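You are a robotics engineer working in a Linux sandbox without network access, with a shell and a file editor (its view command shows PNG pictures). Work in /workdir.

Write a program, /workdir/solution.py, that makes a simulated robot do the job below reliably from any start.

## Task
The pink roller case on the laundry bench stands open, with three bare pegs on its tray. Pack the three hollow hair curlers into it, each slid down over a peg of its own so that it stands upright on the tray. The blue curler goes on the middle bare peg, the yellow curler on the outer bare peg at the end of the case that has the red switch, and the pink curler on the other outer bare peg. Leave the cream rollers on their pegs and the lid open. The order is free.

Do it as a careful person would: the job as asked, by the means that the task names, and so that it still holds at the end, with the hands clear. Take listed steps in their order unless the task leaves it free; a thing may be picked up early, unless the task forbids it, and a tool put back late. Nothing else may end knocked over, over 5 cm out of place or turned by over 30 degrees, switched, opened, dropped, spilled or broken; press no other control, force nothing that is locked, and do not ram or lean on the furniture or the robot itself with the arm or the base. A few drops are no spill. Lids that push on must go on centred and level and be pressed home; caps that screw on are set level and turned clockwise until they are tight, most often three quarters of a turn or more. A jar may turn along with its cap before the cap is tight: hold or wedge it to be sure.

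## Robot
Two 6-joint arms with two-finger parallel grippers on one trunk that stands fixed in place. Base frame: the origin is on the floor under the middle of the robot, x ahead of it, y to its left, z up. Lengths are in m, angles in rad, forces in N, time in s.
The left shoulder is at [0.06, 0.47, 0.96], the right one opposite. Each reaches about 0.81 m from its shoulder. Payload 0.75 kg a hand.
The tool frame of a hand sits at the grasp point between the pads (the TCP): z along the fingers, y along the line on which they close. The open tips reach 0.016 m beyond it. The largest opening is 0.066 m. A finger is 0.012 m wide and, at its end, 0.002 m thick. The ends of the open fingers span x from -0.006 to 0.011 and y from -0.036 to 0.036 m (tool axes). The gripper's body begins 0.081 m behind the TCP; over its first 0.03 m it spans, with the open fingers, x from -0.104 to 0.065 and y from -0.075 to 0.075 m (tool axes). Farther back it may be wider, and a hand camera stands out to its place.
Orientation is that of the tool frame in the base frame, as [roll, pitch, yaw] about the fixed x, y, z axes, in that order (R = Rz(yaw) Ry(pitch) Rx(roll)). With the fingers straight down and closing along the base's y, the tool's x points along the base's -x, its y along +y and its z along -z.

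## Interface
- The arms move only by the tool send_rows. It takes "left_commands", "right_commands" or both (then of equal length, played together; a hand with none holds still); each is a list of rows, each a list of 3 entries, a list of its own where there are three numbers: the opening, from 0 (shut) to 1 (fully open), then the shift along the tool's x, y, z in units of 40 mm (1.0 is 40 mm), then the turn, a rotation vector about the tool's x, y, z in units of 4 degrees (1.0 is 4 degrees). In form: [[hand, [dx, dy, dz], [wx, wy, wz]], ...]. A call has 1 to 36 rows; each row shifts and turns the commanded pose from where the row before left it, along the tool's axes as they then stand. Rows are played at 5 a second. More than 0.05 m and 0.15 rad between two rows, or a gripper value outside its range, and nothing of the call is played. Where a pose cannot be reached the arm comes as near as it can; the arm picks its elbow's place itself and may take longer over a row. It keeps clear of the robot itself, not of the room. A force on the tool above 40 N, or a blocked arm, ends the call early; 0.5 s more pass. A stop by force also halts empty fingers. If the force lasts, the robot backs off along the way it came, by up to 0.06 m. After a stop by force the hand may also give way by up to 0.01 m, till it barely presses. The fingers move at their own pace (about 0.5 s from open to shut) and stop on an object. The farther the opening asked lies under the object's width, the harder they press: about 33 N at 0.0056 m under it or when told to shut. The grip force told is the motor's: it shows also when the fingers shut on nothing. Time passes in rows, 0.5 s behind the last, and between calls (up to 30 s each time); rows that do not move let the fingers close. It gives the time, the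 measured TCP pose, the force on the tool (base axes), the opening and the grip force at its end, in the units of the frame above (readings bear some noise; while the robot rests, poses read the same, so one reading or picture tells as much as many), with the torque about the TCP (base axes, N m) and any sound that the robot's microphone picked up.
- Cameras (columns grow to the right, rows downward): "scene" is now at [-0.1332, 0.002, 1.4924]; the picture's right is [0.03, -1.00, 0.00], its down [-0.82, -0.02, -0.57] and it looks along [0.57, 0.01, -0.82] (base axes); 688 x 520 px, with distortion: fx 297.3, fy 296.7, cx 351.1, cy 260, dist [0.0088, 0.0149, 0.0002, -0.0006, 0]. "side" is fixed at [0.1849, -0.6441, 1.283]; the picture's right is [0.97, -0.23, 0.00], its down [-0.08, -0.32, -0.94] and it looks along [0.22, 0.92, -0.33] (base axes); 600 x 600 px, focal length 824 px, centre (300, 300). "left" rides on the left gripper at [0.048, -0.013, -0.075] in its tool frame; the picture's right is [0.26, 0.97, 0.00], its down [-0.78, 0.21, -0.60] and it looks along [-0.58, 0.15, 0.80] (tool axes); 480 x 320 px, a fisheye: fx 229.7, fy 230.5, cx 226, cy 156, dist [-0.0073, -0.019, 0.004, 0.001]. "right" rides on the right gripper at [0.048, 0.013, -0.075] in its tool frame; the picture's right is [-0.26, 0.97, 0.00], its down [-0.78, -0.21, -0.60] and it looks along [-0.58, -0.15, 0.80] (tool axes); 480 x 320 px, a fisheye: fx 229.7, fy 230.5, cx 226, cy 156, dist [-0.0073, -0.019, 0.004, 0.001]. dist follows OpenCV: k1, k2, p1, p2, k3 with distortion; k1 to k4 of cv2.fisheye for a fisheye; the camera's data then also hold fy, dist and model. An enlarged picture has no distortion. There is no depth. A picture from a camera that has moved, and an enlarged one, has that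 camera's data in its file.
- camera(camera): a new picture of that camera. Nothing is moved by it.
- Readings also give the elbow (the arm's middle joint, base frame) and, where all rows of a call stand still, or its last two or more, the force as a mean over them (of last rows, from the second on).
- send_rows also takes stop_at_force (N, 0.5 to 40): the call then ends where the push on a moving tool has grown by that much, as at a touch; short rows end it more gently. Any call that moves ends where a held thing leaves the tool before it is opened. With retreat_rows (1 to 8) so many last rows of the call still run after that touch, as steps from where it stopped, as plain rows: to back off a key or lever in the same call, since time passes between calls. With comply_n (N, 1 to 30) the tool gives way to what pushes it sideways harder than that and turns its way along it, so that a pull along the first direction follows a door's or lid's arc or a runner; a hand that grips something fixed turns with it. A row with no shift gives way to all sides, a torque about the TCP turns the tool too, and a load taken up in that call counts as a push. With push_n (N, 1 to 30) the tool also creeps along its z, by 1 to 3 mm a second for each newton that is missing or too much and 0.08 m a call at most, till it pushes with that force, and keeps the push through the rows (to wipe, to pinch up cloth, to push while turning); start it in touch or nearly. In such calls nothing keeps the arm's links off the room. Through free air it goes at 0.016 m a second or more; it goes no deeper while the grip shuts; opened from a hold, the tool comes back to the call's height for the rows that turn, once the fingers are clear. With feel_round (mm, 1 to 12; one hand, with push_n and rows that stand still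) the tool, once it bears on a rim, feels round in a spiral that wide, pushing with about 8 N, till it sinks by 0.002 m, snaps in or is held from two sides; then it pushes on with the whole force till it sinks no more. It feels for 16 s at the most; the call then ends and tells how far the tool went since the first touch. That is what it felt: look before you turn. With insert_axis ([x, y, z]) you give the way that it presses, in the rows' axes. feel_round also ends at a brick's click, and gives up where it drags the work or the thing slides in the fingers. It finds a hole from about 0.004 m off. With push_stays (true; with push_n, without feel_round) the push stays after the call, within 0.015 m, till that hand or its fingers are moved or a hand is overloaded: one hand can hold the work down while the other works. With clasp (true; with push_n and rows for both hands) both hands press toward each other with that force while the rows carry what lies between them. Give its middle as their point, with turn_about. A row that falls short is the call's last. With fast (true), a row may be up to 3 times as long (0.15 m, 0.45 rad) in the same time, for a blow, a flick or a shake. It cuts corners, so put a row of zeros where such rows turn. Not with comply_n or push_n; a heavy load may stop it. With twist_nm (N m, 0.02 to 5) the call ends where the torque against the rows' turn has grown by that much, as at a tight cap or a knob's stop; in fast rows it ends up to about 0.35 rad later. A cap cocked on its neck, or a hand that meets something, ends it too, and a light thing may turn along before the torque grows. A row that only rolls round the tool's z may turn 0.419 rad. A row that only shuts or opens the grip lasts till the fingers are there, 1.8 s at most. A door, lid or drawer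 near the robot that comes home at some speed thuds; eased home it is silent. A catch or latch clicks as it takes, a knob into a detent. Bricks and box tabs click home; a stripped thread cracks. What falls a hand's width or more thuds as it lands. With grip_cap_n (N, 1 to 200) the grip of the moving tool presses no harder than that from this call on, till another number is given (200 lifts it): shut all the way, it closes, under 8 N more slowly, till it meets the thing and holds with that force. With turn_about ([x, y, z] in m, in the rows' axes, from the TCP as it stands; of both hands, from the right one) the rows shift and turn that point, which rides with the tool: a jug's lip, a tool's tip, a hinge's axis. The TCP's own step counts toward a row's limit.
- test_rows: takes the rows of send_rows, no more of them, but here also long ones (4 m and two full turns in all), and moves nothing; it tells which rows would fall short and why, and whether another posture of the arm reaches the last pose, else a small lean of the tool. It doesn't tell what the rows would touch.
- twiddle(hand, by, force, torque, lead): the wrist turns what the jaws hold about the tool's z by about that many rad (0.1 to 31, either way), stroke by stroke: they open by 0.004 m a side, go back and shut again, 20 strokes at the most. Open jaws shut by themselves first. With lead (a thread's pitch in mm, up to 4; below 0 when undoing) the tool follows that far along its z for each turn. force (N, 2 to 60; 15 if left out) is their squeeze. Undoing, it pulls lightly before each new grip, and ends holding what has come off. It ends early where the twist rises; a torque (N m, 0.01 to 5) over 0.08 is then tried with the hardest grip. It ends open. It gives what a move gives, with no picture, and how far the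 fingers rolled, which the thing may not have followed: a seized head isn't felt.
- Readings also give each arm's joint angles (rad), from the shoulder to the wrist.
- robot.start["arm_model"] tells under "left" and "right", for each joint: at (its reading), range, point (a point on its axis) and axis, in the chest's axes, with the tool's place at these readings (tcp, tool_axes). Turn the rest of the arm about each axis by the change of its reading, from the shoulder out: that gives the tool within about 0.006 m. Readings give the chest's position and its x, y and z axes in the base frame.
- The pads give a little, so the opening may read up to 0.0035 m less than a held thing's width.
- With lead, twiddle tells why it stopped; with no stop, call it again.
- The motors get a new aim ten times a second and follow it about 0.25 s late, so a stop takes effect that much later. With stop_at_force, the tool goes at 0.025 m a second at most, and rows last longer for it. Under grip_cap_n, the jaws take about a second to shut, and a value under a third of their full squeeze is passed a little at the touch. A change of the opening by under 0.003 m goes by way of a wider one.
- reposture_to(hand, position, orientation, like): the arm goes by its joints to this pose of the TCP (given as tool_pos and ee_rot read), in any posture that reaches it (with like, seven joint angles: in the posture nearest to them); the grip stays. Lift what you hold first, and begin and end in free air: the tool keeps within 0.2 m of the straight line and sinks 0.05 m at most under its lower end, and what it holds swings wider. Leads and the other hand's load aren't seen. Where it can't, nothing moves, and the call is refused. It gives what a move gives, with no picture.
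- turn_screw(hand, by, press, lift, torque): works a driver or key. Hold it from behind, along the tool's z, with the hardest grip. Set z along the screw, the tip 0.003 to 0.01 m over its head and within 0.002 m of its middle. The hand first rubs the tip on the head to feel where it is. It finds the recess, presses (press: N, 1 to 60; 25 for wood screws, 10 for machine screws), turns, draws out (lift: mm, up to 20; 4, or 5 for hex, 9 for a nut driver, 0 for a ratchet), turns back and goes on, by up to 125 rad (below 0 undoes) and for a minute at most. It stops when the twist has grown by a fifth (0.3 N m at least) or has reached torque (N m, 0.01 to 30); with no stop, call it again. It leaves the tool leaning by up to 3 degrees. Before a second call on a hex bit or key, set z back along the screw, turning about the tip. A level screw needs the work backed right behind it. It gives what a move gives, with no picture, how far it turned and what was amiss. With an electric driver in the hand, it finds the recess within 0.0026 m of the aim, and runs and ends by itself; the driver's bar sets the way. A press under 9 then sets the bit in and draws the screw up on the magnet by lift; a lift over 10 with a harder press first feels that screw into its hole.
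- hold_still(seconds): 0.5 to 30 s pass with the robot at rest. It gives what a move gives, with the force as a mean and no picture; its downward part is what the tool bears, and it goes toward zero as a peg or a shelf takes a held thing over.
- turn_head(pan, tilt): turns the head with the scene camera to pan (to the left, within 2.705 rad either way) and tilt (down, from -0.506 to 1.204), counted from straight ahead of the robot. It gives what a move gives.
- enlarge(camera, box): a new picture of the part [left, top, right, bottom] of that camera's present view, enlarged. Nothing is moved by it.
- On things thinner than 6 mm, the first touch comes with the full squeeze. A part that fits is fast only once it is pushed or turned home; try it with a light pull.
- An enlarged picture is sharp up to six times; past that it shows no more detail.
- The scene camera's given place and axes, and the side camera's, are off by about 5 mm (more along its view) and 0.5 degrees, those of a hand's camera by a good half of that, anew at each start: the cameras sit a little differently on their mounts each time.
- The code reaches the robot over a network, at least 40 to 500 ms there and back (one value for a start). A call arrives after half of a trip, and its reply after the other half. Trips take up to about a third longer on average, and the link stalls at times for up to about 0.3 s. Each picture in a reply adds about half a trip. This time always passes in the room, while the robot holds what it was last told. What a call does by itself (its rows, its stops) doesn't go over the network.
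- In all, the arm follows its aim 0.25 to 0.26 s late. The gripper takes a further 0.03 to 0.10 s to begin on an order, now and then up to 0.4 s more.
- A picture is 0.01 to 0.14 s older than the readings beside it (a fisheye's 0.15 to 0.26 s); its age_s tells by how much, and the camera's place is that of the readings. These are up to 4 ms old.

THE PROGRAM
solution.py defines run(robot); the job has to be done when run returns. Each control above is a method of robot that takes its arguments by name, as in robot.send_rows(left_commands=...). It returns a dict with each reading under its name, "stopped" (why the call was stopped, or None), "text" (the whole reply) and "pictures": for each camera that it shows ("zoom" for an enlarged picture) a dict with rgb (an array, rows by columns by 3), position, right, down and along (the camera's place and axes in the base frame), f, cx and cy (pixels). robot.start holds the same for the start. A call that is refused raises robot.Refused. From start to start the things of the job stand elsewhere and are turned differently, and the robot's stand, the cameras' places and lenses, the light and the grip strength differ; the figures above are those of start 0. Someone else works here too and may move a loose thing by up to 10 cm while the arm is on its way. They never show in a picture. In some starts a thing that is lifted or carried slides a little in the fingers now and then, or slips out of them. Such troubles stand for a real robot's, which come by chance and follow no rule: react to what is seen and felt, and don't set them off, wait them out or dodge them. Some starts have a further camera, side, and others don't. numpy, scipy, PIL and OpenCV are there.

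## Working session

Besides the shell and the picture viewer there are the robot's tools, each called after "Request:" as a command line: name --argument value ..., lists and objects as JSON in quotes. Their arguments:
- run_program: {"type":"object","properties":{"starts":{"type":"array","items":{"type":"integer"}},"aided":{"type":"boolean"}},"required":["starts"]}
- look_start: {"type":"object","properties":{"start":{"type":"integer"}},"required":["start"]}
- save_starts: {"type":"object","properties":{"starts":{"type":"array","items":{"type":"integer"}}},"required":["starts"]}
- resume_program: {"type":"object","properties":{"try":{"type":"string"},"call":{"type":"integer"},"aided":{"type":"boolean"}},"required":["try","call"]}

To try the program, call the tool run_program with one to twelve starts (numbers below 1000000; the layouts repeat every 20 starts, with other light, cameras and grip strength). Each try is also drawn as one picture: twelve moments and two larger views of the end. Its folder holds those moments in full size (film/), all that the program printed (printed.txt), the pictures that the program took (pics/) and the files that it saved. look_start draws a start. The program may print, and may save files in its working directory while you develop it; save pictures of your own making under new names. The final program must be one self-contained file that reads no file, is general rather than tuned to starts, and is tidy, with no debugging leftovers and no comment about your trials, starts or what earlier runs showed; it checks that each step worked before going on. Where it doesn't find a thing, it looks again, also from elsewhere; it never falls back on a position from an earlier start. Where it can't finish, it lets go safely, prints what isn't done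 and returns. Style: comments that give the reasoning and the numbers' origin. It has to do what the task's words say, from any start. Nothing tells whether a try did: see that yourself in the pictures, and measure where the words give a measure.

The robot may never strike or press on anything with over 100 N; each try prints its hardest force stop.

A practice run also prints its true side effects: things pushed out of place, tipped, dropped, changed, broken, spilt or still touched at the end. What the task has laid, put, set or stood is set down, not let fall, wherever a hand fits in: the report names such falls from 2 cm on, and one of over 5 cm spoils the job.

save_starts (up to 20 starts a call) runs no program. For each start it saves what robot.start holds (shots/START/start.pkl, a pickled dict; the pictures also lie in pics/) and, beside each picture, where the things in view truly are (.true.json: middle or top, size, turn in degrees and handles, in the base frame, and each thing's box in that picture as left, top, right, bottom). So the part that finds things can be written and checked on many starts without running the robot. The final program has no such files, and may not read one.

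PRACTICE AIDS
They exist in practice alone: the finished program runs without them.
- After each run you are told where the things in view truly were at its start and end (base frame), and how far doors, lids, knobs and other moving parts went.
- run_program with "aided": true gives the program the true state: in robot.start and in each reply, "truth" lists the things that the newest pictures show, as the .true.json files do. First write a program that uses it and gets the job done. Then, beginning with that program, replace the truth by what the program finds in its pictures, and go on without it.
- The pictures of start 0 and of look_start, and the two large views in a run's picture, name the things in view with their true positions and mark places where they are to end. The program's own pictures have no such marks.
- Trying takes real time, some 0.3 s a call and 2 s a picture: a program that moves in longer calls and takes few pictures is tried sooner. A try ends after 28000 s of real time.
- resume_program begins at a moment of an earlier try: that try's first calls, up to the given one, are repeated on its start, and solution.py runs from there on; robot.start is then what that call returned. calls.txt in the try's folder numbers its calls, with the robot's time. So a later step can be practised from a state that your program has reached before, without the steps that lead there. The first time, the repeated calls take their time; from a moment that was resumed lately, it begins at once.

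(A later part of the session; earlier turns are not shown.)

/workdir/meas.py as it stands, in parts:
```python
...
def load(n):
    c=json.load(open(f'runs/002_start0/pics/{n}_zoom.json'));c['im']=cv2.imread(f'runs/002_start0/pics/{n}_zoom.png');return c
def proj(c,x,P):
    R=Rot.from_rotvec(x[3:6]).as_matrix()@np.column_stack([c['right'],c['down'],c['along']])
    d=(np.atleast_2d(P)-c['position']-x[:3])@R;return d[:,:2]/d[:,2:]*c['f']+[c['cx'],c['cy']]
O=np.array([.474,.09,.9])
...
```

View /workdir/v/a.png

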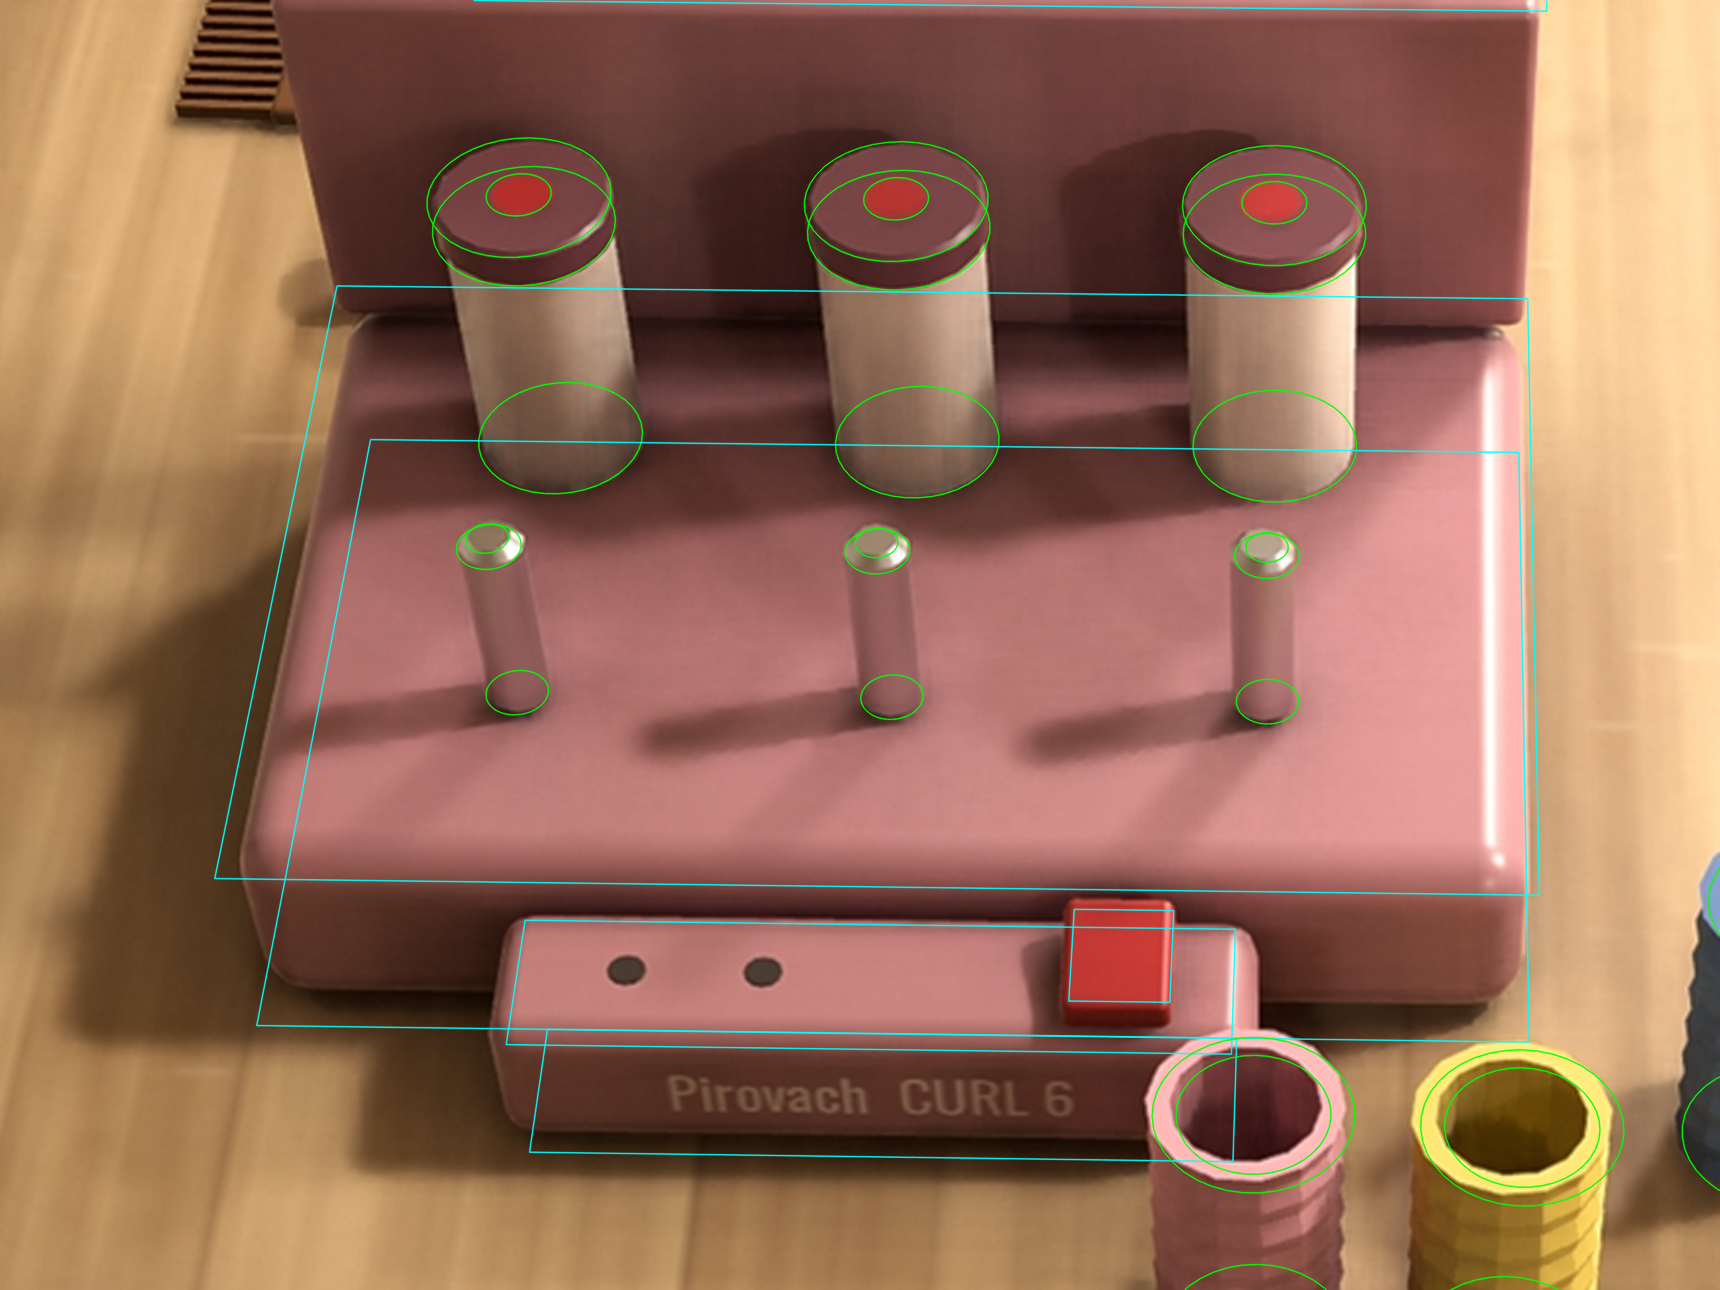

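View /workdir/v/b.png

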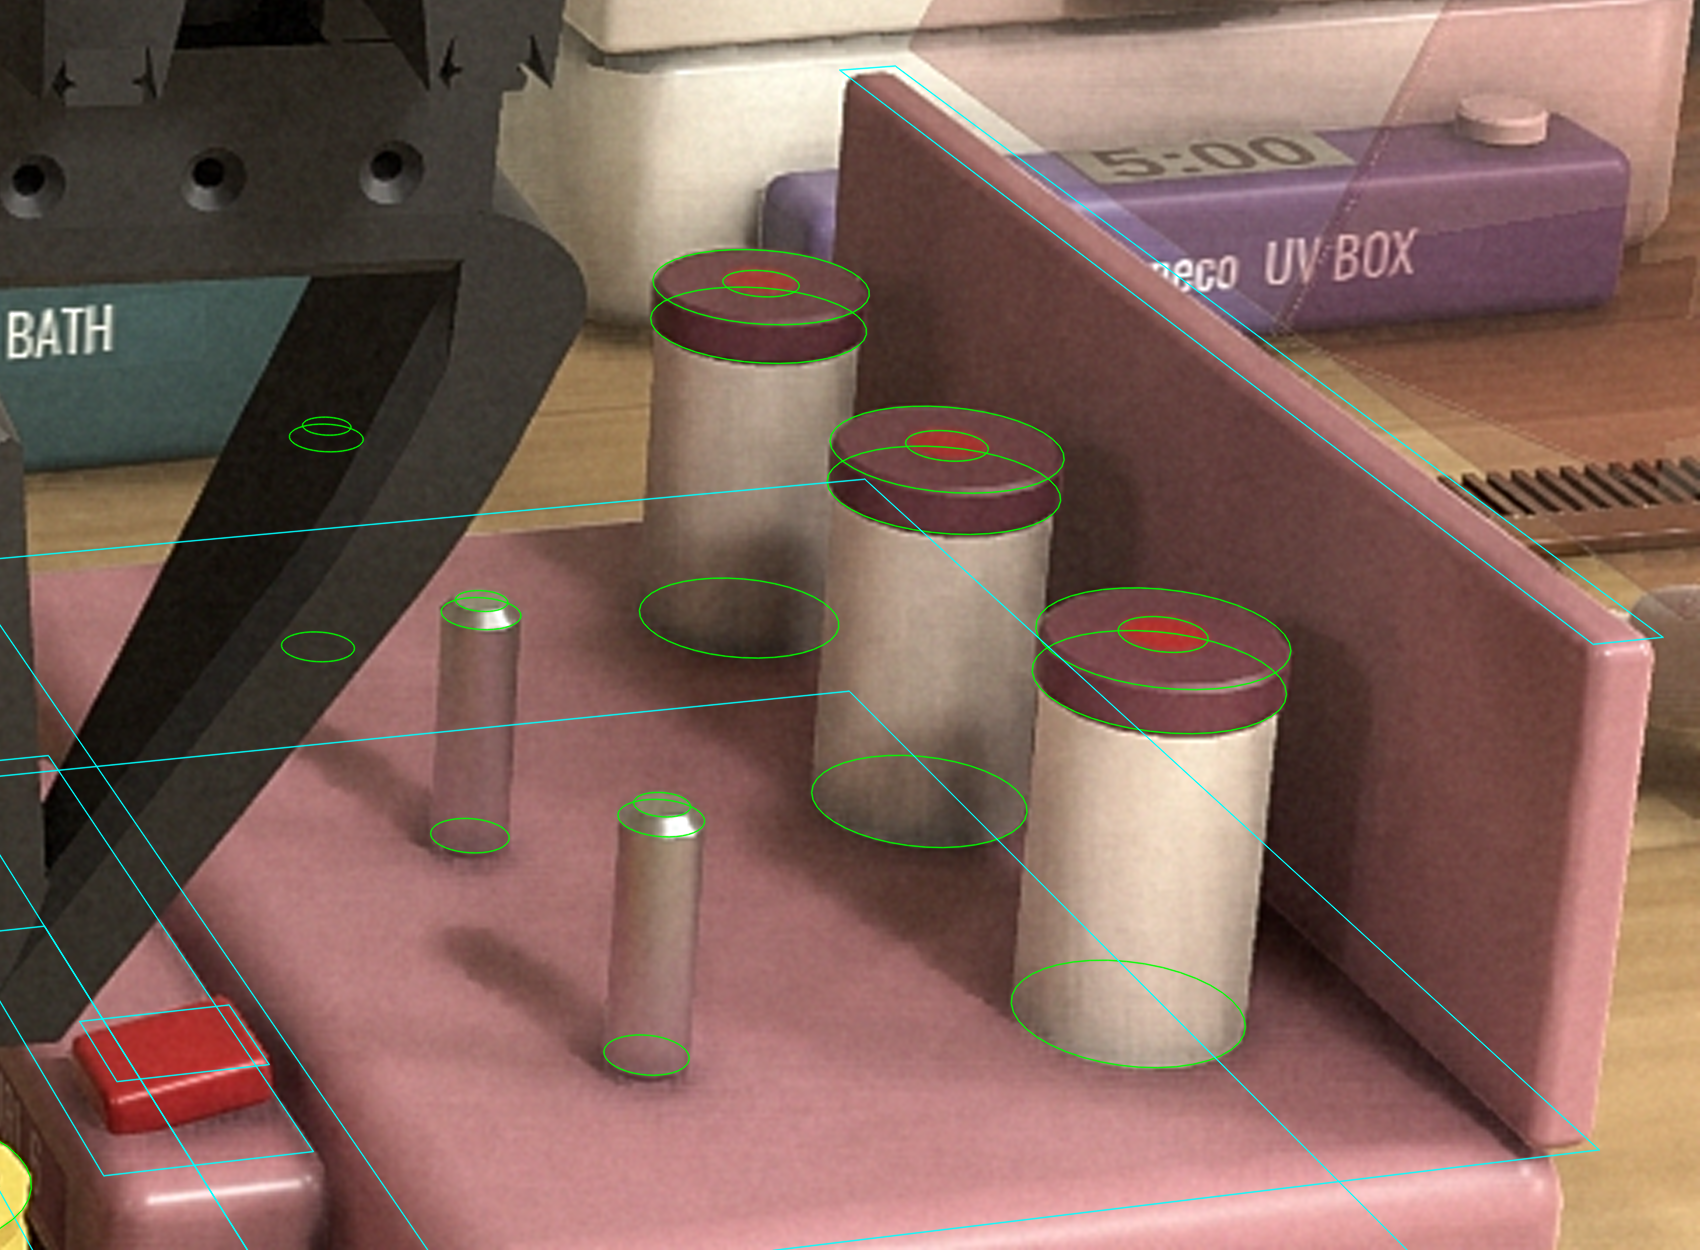

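```bash
cd /workdir; mkdir -p src; cat > src/p1_geom.py <<'EOF'
import itertools
from collections import namedtuple

import cv2
import numpy as np
from scipy.spatial.transform import Rotation

# ------------------------------------------------------------------ shapes
# All sizes are in metres and were measured in enlarged pictures.

CURLER_LENGTH = 0.062
CURLER_RADIUS = 0.0166          # mean over the twelve-sided rim
CURLER_WAIST = 0.0161           # mean over the ribs and grooves of its side
CURLER_BORE = 0.0127

# The case's frame lies at the foot of the middle bare peg: x points to the
# cream rollers, y along the row of pegs, z up.
PEG_YS = (-0.07, 0.0, 0.07)
PEG_RADIUS, PEG_HEIGHT, PEG_CHAMFER = 0.0058, 0.040, 0.002
ROLLER_X, ROLLER_RADIUS, ROLLER_HEIGHT = 0.072, 0.016, 0.058
CAP_RADIUS, CAP_BOTTOM, DOT_RADIUS = 0.017, 0.051, 0.0058
BENCH_Z = -0.040
SWITCH_X, SWITCH_Y, SWITCH_Z = -0.060, 0.045, -0.003

Box = namedtuple("Box", "low high rounding")
Cylinder = namedtuple("Cylinder", "foot axis length radius")

TRAY = Box((-0.044, -0.12, BENCH_Z), (0.116, 0.12, 0.0), 0.011)
BACK_WALL = Box((0.106, -0.12, 0.0), (0.116, 0.12, 0.075), 0.004)
CONSOLE = Box((-0.076, -0.07, BENCH_Z), (-0.044, 0.07, -0.010), 0.006)

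X, Y, Z = np.eye(3)


# ------------------------------------------------------------------- poses
# A pose is a 4 x 4 matrix. A twist is a shift followed by a rotation vector.

def unit(v):
    return v / np.maximum(np.linalg.norm(v, axis=-1, keepdims=True), 1e-12)


def make_pose(place=(0, 0, 0), axes=np.eye(3)):
    pose = np.eye(4)
    pose[:3, :3], pose[:3, 3] = axes, place
    return pose


def inverse(pose):
    return make_pose(-pose[:3, :3].T @ pose[:3, 3], pose[:3, :3].T)


def apply(pose, points):
    return np.asarray(points) @ pose[:3, :3].T + pose[:3, 3]


def turn(vector):
    return cv2.Rodrigues(np.asarray(vector, float))[0]


def twisted(pose, twist):
    """The pose shifted, and turned about its own origin, in the parent's axes."""
    return make_pose(pose[:3, 3] + twist[:3], turn(twist[3:]) @ pose[:3, :3])


def twist_between(start, end):
    rotation = Rotation.from_matrix(end[:3, :3] @ start[:3, :3].T).as_rotvec()
    return np.r_[end[:3, 3] - start[:3, 3], rotation]


def shifted(pose, shift):
    return make_pose(pose[:3, 3] + shift, pose[:3, :3])


def axes_around(z, x_hint=X):
    """Axes with this z, and with x as near to the hint as it can be."""
    z = unit(z)
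    if abs(z @ unit(x_hint)) > 0.99:
        x_hint = np.roll(x_hint, 1)
    y = unit(np.cross(z, x_hint))
    return np.column_stack([np.cross(y, z), y, z])


def angle_between(a, b):
    return np.arccos(np.clip(unit(a) @ unit(b), -1, 1))


def heading(angle):
    return np.array([np.cos(angle), np.sin(angle), 0.0])


def curler_solid(pose, margin=0.0):
    """A curler's pose has its origin in the curler's middle and z along the tube."""
    half = CURLER_LENGTH / 2 + margin
    return Cylinder(apply(pose, -half * Z), pose[:3, 2], 2 * half, CURLER_RADIUS + margin)


EOF
cat > src/p2_vision.py <<'EOF'
# ---------------------------------------------------------------- pictures
# Colours are judged by weighted sums of log(R), log(G) and log(B). A step in
# such a sum across an edge does not change with brightness or colour cast.

BRIGHT = np.array([1.0, 1.0, 1.0]) / 3
PINK = np.array([1.0, -2.0, 1.0])
RED = np.array([1.0, -0.5, -0.5])
YELLOW = np.array([0.0, 1.0, -1.0])
BLUE = np.array([-1.0, 0.0, 1.0])
ANY_STEP = np.zeros(3)          # marks an edge whose sign is not known
DARK_LEVEL = 12.0               # added before the logarithm, to quieten the grain


class View:
    """One picture with its lens, its given pose and its colour gradients."""

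    def __init__(self, picture):
        axes = np.column_stack([picture["right"], picture["down"], picture["along"]])
        self.pose = make_pose(picture["position"], Rotation.from_matrix(axes).as_matrix())
        self.focal = np.array([picture["f"], picture.get("fy", picture["f"])])
        self.centre = np.array([picture["cx"], picture["cy"]]) - 0.5
        self.fisheye = picture.get("model") == "fisheye"
        self.dist = np.asarray(picture.get("dist", np.zeros(5)), float)
        self.rgb = cv2.GaussianBlur(np.asarray(picture["rgb"], np.float32), (0, 0), 0.9)
        self.size = np.array(self.rgb.shape[1::-1])
        self.logs = np.log(self.rgb + DARK_LEVEL)
        # Dividing by a wider blur keeps an edge from creeping to its dark side.
        level = cv2.GaussianBlur(self.rgb, (0, 0), 2.5) + DARK_LEVEL
        self.gradient = [cv2.Sobel(self.rgb, -1, dx, 1 - dx, scale=1 / 8) / level for dx in (1, 0)]
        self.usable = np.zeros(self.rgb.shape[:2], np.uint8)
        self.usable[3:-3, 3:-3] = 1
        if self.fisheye:        # its image circle ends 1.08 rad off the axis
            rows, columns = np.indices(self.usable.shape)
            radius = np.hypot(columns - self.centre[0], rows - self.centre[1])
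            self.usable[radius > 1.03 * self.focal[0]] = 0

    def project(self, points):
        """Pixels of points given in the camera's own frame."""
        points = np.asarray(points, float)
        flat, depth = points[..., :2], points[..., 2:]
        if self.fisheye:
            angle = np.arctan2(np.linalg.norm(flat, axis=-1, keepdims=True), depth)
            flat = unit(flat) * angle * np.polyval(np.r_[self.dist[3::-1], 1], angle ** 2)
        else:                   # the tangential terms stay under half a pixel
            flat = flat / np.maximum(depth, 1e-3)
            square = np.minimum((flat ** 2).sum(-1, keepdims=True), 4)
            flat = flat * np.polyval([self.dist[4], self.dist[1], self.dist[0], 1], square)
        return flat * self.focal + self.centre

    def rays(self, pixels):
        """Unit rays through pixels, in the camera's own frame."""
        flat = ((np.asarray(pixels, float) - self.centre) / self.focal).reshape(-1, 1, 2)
        lens = cv2.fisheye if self.fisheye else cv2
        flat = lens.undistortPoints(flat, np.eye(3), self.dist)[:, 0]
        return unit(np.c_[flat, np.ones(len(flat))])

    def shows(self, pixels):
        spot = np.clip(np.round(pixels), 0, self.size - 1).astype(int)
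        return self.usable[spot[..., 1], spot[..., 0]] > 0

    def hide(self, points, margin):
        """Leave out the part of the picture that a convex body covers."""
        hull = cv2.convexHull(np.round(self.project(points)).astype(np.int32))
        cv2.fillConvexPoly(self.usable, hull, 0)
        cv2.polylines(self.usable, [hull], True, 0, 2 * margin)

    def steps(self, pixels, normals, tints):
        """How steeply each edge's tint falls along its normal at pixels[edge, sample]."""
        where = pixels.astype(np.float32)
        dx, dy = (cv2.remap(g, where, None, cv2.INTER_LINEAR) for g in self.gradient)
        nx, ny = normals[:, 0, None, None], normals[:, 1, None, None]
        across, along = dx * nx + dy * ny, dx * ny - dy * nx
        # An edge that crosses the expected one counts for less.
        step = (-np.einsum("nkc,nc->nk", across, tints)
                - 0.7 * np.abs(np.einsum("nkc,nc->nk", along, tints)))
        unsigned = ~tints.any(axis=1)
        step[unsigned] = 0.4 * (np.linalg.norm(across[unsigned], axis=-1)
                                - np.linalg.norm(along[unsigned], axis=-1))
        return np.maximum(step, 0)


# ---------------------------------------------------------------- outlines
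# An outline lists points on the edges that a thing shows to an eye, as an
# array [point, 4, 3]: place, direction of the edge, direction from the inner
# side to the outer, and the tint that is stronger on the inner side.

EDGE_SPACING = 0.002


def edge_points(places, along, outward, tint):
    return np.stack(np.broadcast_arrays(places, along, outward, tint), axis=1)


def line_edge(start, end, outward, tint, spacing=EDGE_SPACING):
    count = max(2, round(np.linalg.norm(end - start) / spacing))
    shares = (np.arange(count)[:, None] + 0.5) / count
    return edge_points(start + shares * (end - start), unit(end - start), outward, tint)


def circle_edge(centre, radius, tint, spacing=EDGE_SPACING):
    angles = np.linspace(0, 2 * np.pi, round(2 * np.pi * radius / spacing), endpoint=False)
    outward = np.c_[np.cos(angles), np.sin(angles), 0 * angles]
    return edge_points(centre + radius * outward, np.cross(Z, outward), outward, tint)


def faces(edge, eye):
    """Which points of a circle's edge lie on the side that is turned to the eye."""
    return ((eye - edge[:, 0]) * edge[:, 2]).sum(1) > 0


def grazing_normals(eye, point, axis, radius):
    """The two normals of a cylinder along which the eye's rays graze it."""
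    offset = eye - point - axis * ((eye - point) @ axis)
    cosine = min(radius / np.linalg.norm(offset), 1.0)
    toward, aside = unit(offset), np.cross(axis, unit(offset))
    return [cosine * toward + sign * np.sqrt(1 - cosine ** 2) * aside for sign in (1, -1)]


def side_edges(eye, start, end, radius, tint):
    normals = grazing_normals(eye, start, unit(end - start), radius)
    return np.vstack([line_edge(start + radius * n, end + radius * n, n, tint) for n in normals])


def box_edges(eye, box, tint):
    """The silhouette of a box with rounded edges."""
    core = np.array([box.low, box.high]) + box.rounding * np.array([[1], [-1]])
    edges = []
    for k, side_i, side_j in itertools.product(range(3), (0, 1), (0, 1)):
        i, j, axis = (k + 1) % 3, (k + 2) % 3, np.eye(3)[k]
        start = core[0].copy()
        start[i], start[j] = core[side_i, i], core[side_j, j]
        end = start + axis * (core[1, k] - core[0, k])
        for n in grazing_normals(eye, start, axis, box.rounding):
            if (n[i] > 0) == side_i and (n[j] > 0) == side_j:
                bulge = box.rounding * n
                edges.append(line_edge(start + bulge, end + bulge, n, tint, 2.5 * EDGE_SPACING))
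    return np.vstack(edges)


def ray_entry(eye, places, solid):
    """Where each ray from the eye (0) through a place (1) enters a solid; inf if never."""
    rays = places - eye
    with np.errstate(divide="ignore", invalid="ignore"):
        if isinstance(solid, Box):
            inset = 0.4 * solid.rounding * np.array([[1], [-1]])
            bounds = (np.array([solid.low, solid.high]) + inset - eye)[:, None] / rays
            near, far = bounds.min(0).max(1), bounds.max(0).min(1)
        else:
            offset = eye - solid.foot
            height, rise = offset @ solid.axis, rays @ solid.axis
            bounds = (np.array([[0], [solid.length]]) - height) / rise
            offset, flat = offset - height * solid.axis, rays - np.outer(rise, solid.axis)
            a, b = (flat ** 2).sum(1), flat @ offset
            root = np.sqrt(b ** 2 - a * (offset @ offset - solid.radius ** 2))
            near = np.maximum(bounds.min(0), (-b - root) / a)
            far = np.minimum(bounds.max(0), (-b + root) / a)
        return np.where((near < far) & (far > 0), near, np.inf)


def first_entry(eye, places, solids):
    return np.min([np.full(len(places), np.inf)] + [ray_entry(eye, places, s) for s in solids], axis=0)


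def case_solids(margin=0.0):
    pegs = [Cylinder(y * Y, Z, PEG_HEIGHT + margin, PEG_RADIUS + margin) for y in PEG_YS]
    rollers = [Cylinder(ROLLER_X * X + y * Y, Z, ROLLER_HEIGHT + margin, CAP_RADIUS + margin)
               for y in PEG_YS]
    return [TRAY, BACK_WALL, CONSOLE] + rollers + pegs


def case_outline(eye, others=()):
    """The case's edges that the eye sees past other solids, all in the case's frame."""
    own = case_solids(-0.0025)  # shrunk, so that no part hides its own edges
    rim = np.vstack([box_edges(eye, TRAY, PINK), box_edges(eye, CONSOLE, PINK),
                     box_edges(eye, BACK_WALL, PINK - 0.3 * BRIGHT)])
    edges = [rim[np.isinf(first_entry(eye, rim[:, 0], own))]]   # pink on pink shows no edge
    cream = 0.3 * BRIGHT - PINK
    for y in PEG_YS:
        roller, peg = ROLLER_X * X + y * Y, y * Y
        foot = circle_edge(roller, ROLLER_RADIUS, -PINK)
        cap = circle_edge(roller + CAP_BOTTOM * Z, CAP_RADIUS, -cream)
        shoulder = peg + (PEG_HEIGHT - PEG_CHAMFER) * Z
        tip = circle_edge(shoulder, PEG_RADIUS, cream, EDGE_SPACING / 2)
        edges += [foot[faces(foot, eye)], cap[faces(cap, eye)], tip[~faces(tip, eye)],
                  side_edges(eye, roller, roller + (CAP_BOTTOM - 0.004) * Z, ROLLER_RADIUS, cream),
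                  circle_edge(roller + ROLLER_HEIGHT * Z, DOT_RADIUS, RED),
                  side_edges(eye, peg + 0.012 * Z, shoulder, PEG_RADIUS, ANY_STEP)]
    edges = np.vstack(edges)
    return edges[first_entry(eye, edges[:, 0], own + list(others)) > 1]


def curler_outline(eye, tint, others=()):
    """A curler's edges that the eye sees past other solids, all in the curler's frame."""
    half = CURLER_LENGTH / 2 * Z
    edges = [side_edges(eye, -half, half, CURLER_WAIST, tint)]
    for end in (half, -half):
        rim = circle_edge(end, CURLER_RADIUS, tint)
        near = faces(rim, eye)
        if (eye - end) @ end <= 0:
            edges.append(rim[near])
            continue
        edges.append(rim[~near])
        if unit(eye - end) @ unit(end) > 0.2:   # the dark mouth is wide enough to be seen
            edges.append(circle_edge(end, CURLER_BORE, -0.6 * BRIGHT))
    edges = np.vstack(edges)
    return edges[first_entry(eye, edges[:, 0], others) > 1]


# ----------------------------------------------------------- outline fitting

Fit = namedtuple("Fit", "pose information matched shown")
CLEAR_STEP = 0.04       # per pixel; the grain alone gives about a quarter of this
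EDGE_SCATTER = 1.5      # pixels; wider than one point's, since neighbours err alike


def project_outline(view, pose, outline):
    """Pixels and outward normals in the picture of an outline at a pose in the camera's frame."""
    pixels, ahead, outside = (view.project(apply(pose, outline[:, 0] + 1e-4 * step))
                              for step in (0, outline[:, 1], outline[:, 2]))
    normals = unit((ahead - pixels)[:, ::-1] * [1, -1])
    flip = ((outside - pixels) * normals).sum(1, keepdims=True) < 0
    return pixels, np.where(flip, -normals, normals)


def nearest_edges(view, pixels, normals, tints, reach):
    """For each point, the offset along its normal to the likeliest edge, and that edge's worth."""
    offsets = np.arange(-np.ceil(2 * reach + 1), np.ceil(2 * reach + 1) + 0.1, 0.5)
    lines = pixels[:, None] + offsets[:, None] * normals[:, None]
    step = view.steps(lines, normals, tints)
    before, middle, after = step[:, :-2], step[:, 1:-1], step[:, 2:]
    peak = (middle > before) & (middle >= after) & view.shows(lines[:, 1:-1])
    worth = peak * middle ** 2 / (middle ** 2 + CLEAR_STEP ** 2)
    best = np.argmax(worth * middle ** 0.3 * np.exp(-0.5 * (offsets[1:-1] / reach) ** 2), axis=1)
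    pick = np.arange(len(best)), best
    bend = np.minimum(before[pick] - 2 * middle[pick] + after[pick], -1e-9)
    fraction = np.clip(0.5 * (before[pick] - after[pick]) / bend, -1, 1)
    return offsets[best + 1] + 0.5 * fraction, worth[pick]


def pixel_slopes(view, pose, places):
    """How the pixels of a thing's points move with a twist of its pose: [point, 2, 6]."""
    points = apply(pose, places)
    slopes = (view.project(points[:, None] + 1e-5 * np.eye(3)) - view.project(points)[:, None]) / 1e-5
    slopes = slopes.transpose(0, 2, 1)
    return np.concatenate([slopes, np.cross((points - pose[:3, 3])[:, None], slopes)], axis=2)


def refine(view, outline_from, pose, guess, spread, reaches=(6, 4, 4, 3, 2, 2, 1.5, 1.5)):
    """Pull an outline from a pose onto the picture's edges, searching ever more narrowly."""
    stiffness = np.linalg.inv(spread)
    for reach in reaches:
        outline = outline_from(inverse(pose)[:3, 3])
        pixels, normals = project_outline(view, pose, outline)
        shown = view.shows(pixels)
        if shown.sum() < 10:
            return Fit(guess, np.zeros((6, 6)), 0.0, int(shown.sum()))
        outline, pixels, normals = outline[shown], pixels[shown], normals[shown]
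        offsets, worth = nearest_edges(view, pixels, normals, outline[:, 3], reach)
        slopes = np.einsum("nd,ndk->nk", normals, pixel_slopes(view, pose, outline[:, 0]))
        pull, twist = stiffness @ twist_between(pose, guess), np.zeros(6)
        for width in (reach, 0.5 * reach, 0.5 * reach):
            weights = worth / (1 + ((offsets - slopes @ twist) / width) ** 2) / EDGE_SCATTER ** 2
            information = slopes.T @ (weights[:, None] * slopes)
            twist = np.linalg.solve(information + stiffness, slopes.T @ (weights * offsets) + pull)
        pose = twisted(pose, twist)
    matched = worth @ np.exp(-0.5 * (offsets - slopes @ twist) ** 2)
    return Fit(pose, information, matched, len(outline))


def rough_poses(view, outline_from, guess, spread, tries):
    """Likely poses within a spread. Each drawn pose is slid over the picture as a stencil."""
    draws = np.random.default_rng(0).multivariate_normal(np.zeros(6), spread, tries)
    draws[0] = 0
    middle = outline_from(inverse(guess)[:3, 3])[:, 0]
    middle = middle[view.shows(view.project(apply(guess, middle)))]
    slopes = pixel_slopes(view, guess, [middle.mean(0) if len(middle) else np.zeros(3)])[0]
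    slide_spread = slopes @ spread @ slopes.T + np.eye(2)
    gain = spread @ slopes.T @ np.linalg.inv(slide_spread)
    limits = np.minimum(3 * np.sqrt(np.diag(slide_spread)), 90) // 3 * 3
    slides = np.array(list(itertools.product(*(np.arange(-n, n + 1, 3) for n in limits))))
    found = []
    for draw in draws:
        draw = draw - gain @ slopes @ draw      # sliding covers this part of it
        pose = twisted(guess, draw)
        outline = outline_from(inverse(pose)[:3, 3])
        outline = outline[::len(outline) // 150 + 1]
        if len(outline) == 0:
            continue
        pixels, normals = project_outline(view, pose, outline)
        spots = pixels[:, None] + slides
        step = view.steps(spots, normals, outline[:, 3]) * view.shows(spots)
        scores = (step ** 2 / (step ** 2 + CLEAR_STEP ** 2)).mean(0)
        found.append((scores.max(), twisted(guess, draw + gain @ slides[scores.argmax()])))
    return [pose for _, pose in sorted(found, key=lambda entry: -entry[0])]


def fit_outline(view, outline_from, guess, spread, tries=8):
    """The best pose of a thing in the camera's frame, given a guess and its covariance."""
    def merit(fit):
        twist = twist_between(guess, fit.pose)
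        return fit.matched - 0.5 * twist @ np.linalg.solve(spread, twist)

    starts = [guess] + rough_poses(view, outline_from, guess, spread, tries)[:4]
    return max((refine(view, outline_from, pose, guess, spread) for pose in starts), key=merit)


def lever(offset):
    """Maps a twist about a point to the same motion's twist about point + offset."""
    matrix = np.eye(6)
    matrix[:3, 3:] = np.cross(np.eye(3), offset).T
    return matrix


def in_axes(axes):
    """Maps a twist given along these axes to the parent's axes."""
    return np.kron(np.eye(2), axes)


def spread_of(shift, angle, axes=np.eye(3)):
    """The covariance of a twist with these deviations along and about the axes."""
    root = in_axes(axes) * np.r_[np.broadcast_to(shift, 3), np.broadcast_to(angle, 3)]
    return root @ root.T


EOF
cat > dev.py <<'EOF'
import sys,pickle,glob,json,time
src=''.join(open(f).read() for f in sorted(glob.glob('/workdir/src/p*.py')))
open('/workdir/sol.py','w').write(src)
from sol import *
np.set_printoptions(suppress=True,linewidth=220,formatter={'float':lambda v:'%6.1f'%v})
def tool(r,h): return make_pose(r[h+'_tool_pos'],Rotation.from_euler('xyz',r[h+'_ee_rot']).as_matrix())
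def canvas(pic,S=2): return cv2.resize(np.ascontiguousarray(pic['rgb'][:,:,::-1]),None,fx=S,fy=S,interpolation=cv2.INTER_CUBIC)
def draw(im,view,pose,of,col=(0,255,0),S=2):
    o=of(inverse(pose)[:3,3])
    if not len(o): return
    px,n=project_outline(view,pose,o)
    for p in px[view.shows(px)]: cv2.circle(im,tuple(np.round(((p+.5)*S-.5)*8).astype(int).tolist()),7,col,-1,cv2.LINE_AA,3)
def tile(ims,cols,name):
    h=max(i.shape[0] for i in ims);w=max(i.shape[1] for i in ims)
    ims=[np.pad(i,((0,h-i.shape[0]),(0,w-i.shape[1]),(0,0))) for i in ims]
    while len(ims)%cols: ims.append(ims[0]*0)
    cv2.imwrite(name,np.vstack([np.hstack(ims[r:r+cols]) for r in range(0,len(ims),cols)]))
def mmdeg(t): return np.r_[t[:3]*1e3,np.degrees(t[3:])]
def truth(i):
    T={}
    for f in glob.glob(f'/workdir/shots/{i%20}/pics/*.true.json'):
        for t in json.load(open(f))['things']: T[(t['name'],tuple(t.get('centre',t.get('top'))))]=t
    case=[k[1] for k in T if k[0]=='front middle roller peg'][0]
    return make_pose(case),[make_pose(k[1]) for k in T if k[0]=='hair curler']
EOF
cat > t1.py <<'EOF'
from dev import *
L=pickle.load(open('runs/003_start0/log.pkl','rb'));case,cur=truth(0)
def fingers(op):
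    for s in(1,-1):
        yield np.array([[x,s*(op/2+y),z] for z,xs,ys in [(.016,(-.004,.009),(0,.003)),(-.05,(-.03,.03),(.005,.03)),(-.07,(-.02,.02),(.005,.03))] for x in xs for y in ys])
ims=[];out=[]
for k,h,c,r in L:
    if k=='move': last=r
    if k!='cam':continue
    t=time.time();pic=r['pictures'][h];v=View(pic);T=tool(last,h);M=inverse(v.pose)@T
    for f in fingers(last[h+'_opening']): v.hide(apply(M,f),6)
    g=inverse(v.pose)@case;A=lever(g[:3,3]-M[:3,3]);S=A@spread_of(.008,.05)@A.T
    of=lambda e:case_outline(e,[curler_solid(inverse(case)@c) for c in cur])
    f=fit_outline(v,of,g,S,16)
    true=case@inverse(f.pose)@M
    B=np.linalg.inv(A);cov=B@np.linalg.inv(f.information+1e-6*np.eye(6))@B.T
    print(h[0],'%4.0f/%3d'%(f.matched,f.shown),mmdeg(twist_between(T,true)),'sd',mmdeg(np.sqrt(np.diag(cov))),'%.1fs'%(time.time()-t))
    out.append((h,last,v.pose,f))
    im=canvas(pic,1.3);draw(im,v,g,of,(255,0,0),1.3);draw(im,v,f.pose,of,S=1.3);ims.append(im[:270])
pickle.dump(out,open('v/fits3.pkl','wb'))
tile([ims[i] for i in (0,2,4,7,9,11,12,13,28,29,30,31)],3,'v/a.png')
EOF
python3 t1.py
```

```text
l  273/632 [  -5.4    0.6    2.2   -3.8    0.4    2.4] sd [   1.2    1.5    0.9    0.4    0.3    0.3] 0.4s
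l  232/528 [  -2.7    2.5    3.7   -4.0    0.5    2.7] sd [   0.7    0.9    0.8    0.3    0.2    0.2] 0.4s
l  261/552 [   0.0    2.3    7.1   -3.6    1.8    2.6] sd [   0.5    0.6    0.5    0.3    0.2    0.2] 0.4s
l  313/578 [  -0.7    2.5    6.4   -3.6    1.7    2.3] sd [   0.4    0.5    0.4    0.3    0.2    0.2] 0.4s
l  252/422 [  -0.6    1.8    6.0   -3.3    1.9    2.1] sd [   0.5    0.6    0.6    0.3    0.3    0.2] 0.4s
l  316/613 [   0.8    1.8    6.7   -3.6    1.8    2.4] sd [   0.3    0.4    0.3    0.3    0.2    0.2] 0.4s
l  303/565 [  -0.5    3.1    3.1   -3.5    2.2    2.1] sd [   0.4    0.4    0.4    0.3    0.2    0.1] 0.4s
l  279/528 [  -0.2    2.1    8.1   -3.6    1.6    2.5] sd [   0.5    0.5    0.4    0.2    0.2    0.2] 0.4s
l  320/602 [  -1.0    0.2    4.9   -3.7    1.5    1.6] sd [   0.5    0.5    0.4    0.3    0.2    0.2] 0.4s
l  293/556 [   1.7    5.8    7.5   -3.6    2.0    2.7] sd [   0.3    0.3    0.4    0.2    0.2    0.1] 0.4s
l  310/580 [   0.2    2.4    6.3   -3.7    1.9    2.2] sd [   0.4    0.5    0.4    0.3    0.2    0.2] 0.4s
l  129/240 [  -0.4    1.6    5.4   -3.2    2.3    2.6] sd [   0.7    1.4    1.1    0.5    0.3    0.3] 0.4s
l  151/261 [   0.2    2.4    6.8   -2.8    2.6    2.2] sd [   0.9    0.9    1.0    0.4    0.3    0.3] 0.4s
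l  321/576 [  -1.6    2.6    3.4   -3.3    1.9    2.1] sd [   0.5    0.6    0.4    0.3    0.2    0.2] 0.4s
l  318/576 [  -1.8    2.4    3.4   -3.4    1.9    2.0] sd [   0.5    0.6    0.4    0.3    0.2    0.2] 0.4s
l  314/573 [  -1.5    2.8    3.3   -3.3    2.0    2.1] sd [   0.5    0.6    0.4    0.3    0.2    0.2] 0.4s
l  307/576 [  -1.9    3.1    2.3   -3.3    2.0    2.1] sd [   0.5    0.6    0.4    0.3    0.2    0.2] 0.4s
l  314/575 [  -1.2    2.3    3.6   -3.3    1.9    2.0] sd [   0.5    0.6    0.4    0.3    0.2    0.2] 0.4s
l  305/565 [  -0.6    2.7    2.5   -3.2    1.8    2.3] sd [   0.6    0.7    0.4    0.3    0.2    0.2] 0.4s
l  301/570 [  -3.0    2.2    2.0   -3.2    1.8    2.0] sd [   0.6    0.6    0.4    0.3    0.2    0.2] 0.4s
l  304/568 [  -2.2    2.0    3.0   -3.3    1.8    2.1] sd [   0.5    0.6    0.4    0.2    0.2    0.2] 0.4s
l  306/578 [  -2.0    3.7    1.3   -3.2    1.9    2.1] sd [   0.6    0.6    0.5    0.3    0.2    0.2] 0.4s
l  330/604 [  -2.1    3.9    3.6   -3.3    2.0    2.1] sd [   0.6    0.7    0.5    0.3    0.2    0.2] 0.4s
l  312/580 [  -2.7    1.9    4.0   -3.4    1.9    2.0] sd [   0.6    0.7    0.5    0.3    0.2    0.2] 0.4s
l  316/579 [  -2.1    2.1    2.4   -3.2    1.8    2.1] sd [   0.6    0.7    0.5    0.3    0.2    0.2] 0.4s
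l  315/584 [  -2.1    2.6    3.6   -3.2    1.7    2.1] sd [   0.6    0.7    0.4    0.3    0.2    0.2] 0.4s
l  313/579 [  -1.6    2.7    3.8   -3.3    1.9    2.1] sd [   0.5    0.6    0.4    0.3    0.2    0.2] 0.4s
l  316/578 [  -2.3    2.5    2.5   -3.3    1.7    2.1] sd [   0.5    0.6    0.4    0.3    0.2    0.2] 0.4s
r  349/647 [  -3.3    0.4   -0.7    2.4    0.5   -1.5] sd [   1.2    1.4    1.1    0.3    0.3    0.2] 0.4s
r  365/611 [  -4.6   -2.0    0.3    2.3    1.2   -1.1] sd [   0.7    0.9    0.6    0.3    0.2    0.2] 0.4s
r  344/600 [  -2.7   -1.8    2.7    2.4    1.3   -1.0] sd [   0.4    0.5    0.4    0.2    0.1    0.2] 0.4s
r  317/519 [  -1.6   -3.5    3.6    2.4    1.5   -0.9] sd [   0.5    0.4    0.4    0.2    0.2    0.2] 0.4s
r  206/388 [  -1.5   -1.8    2.2    2.2    1.3   -1.5] sd [   0.8    1.0    0.6    0.3    0.3    0.2] 0.4s
```

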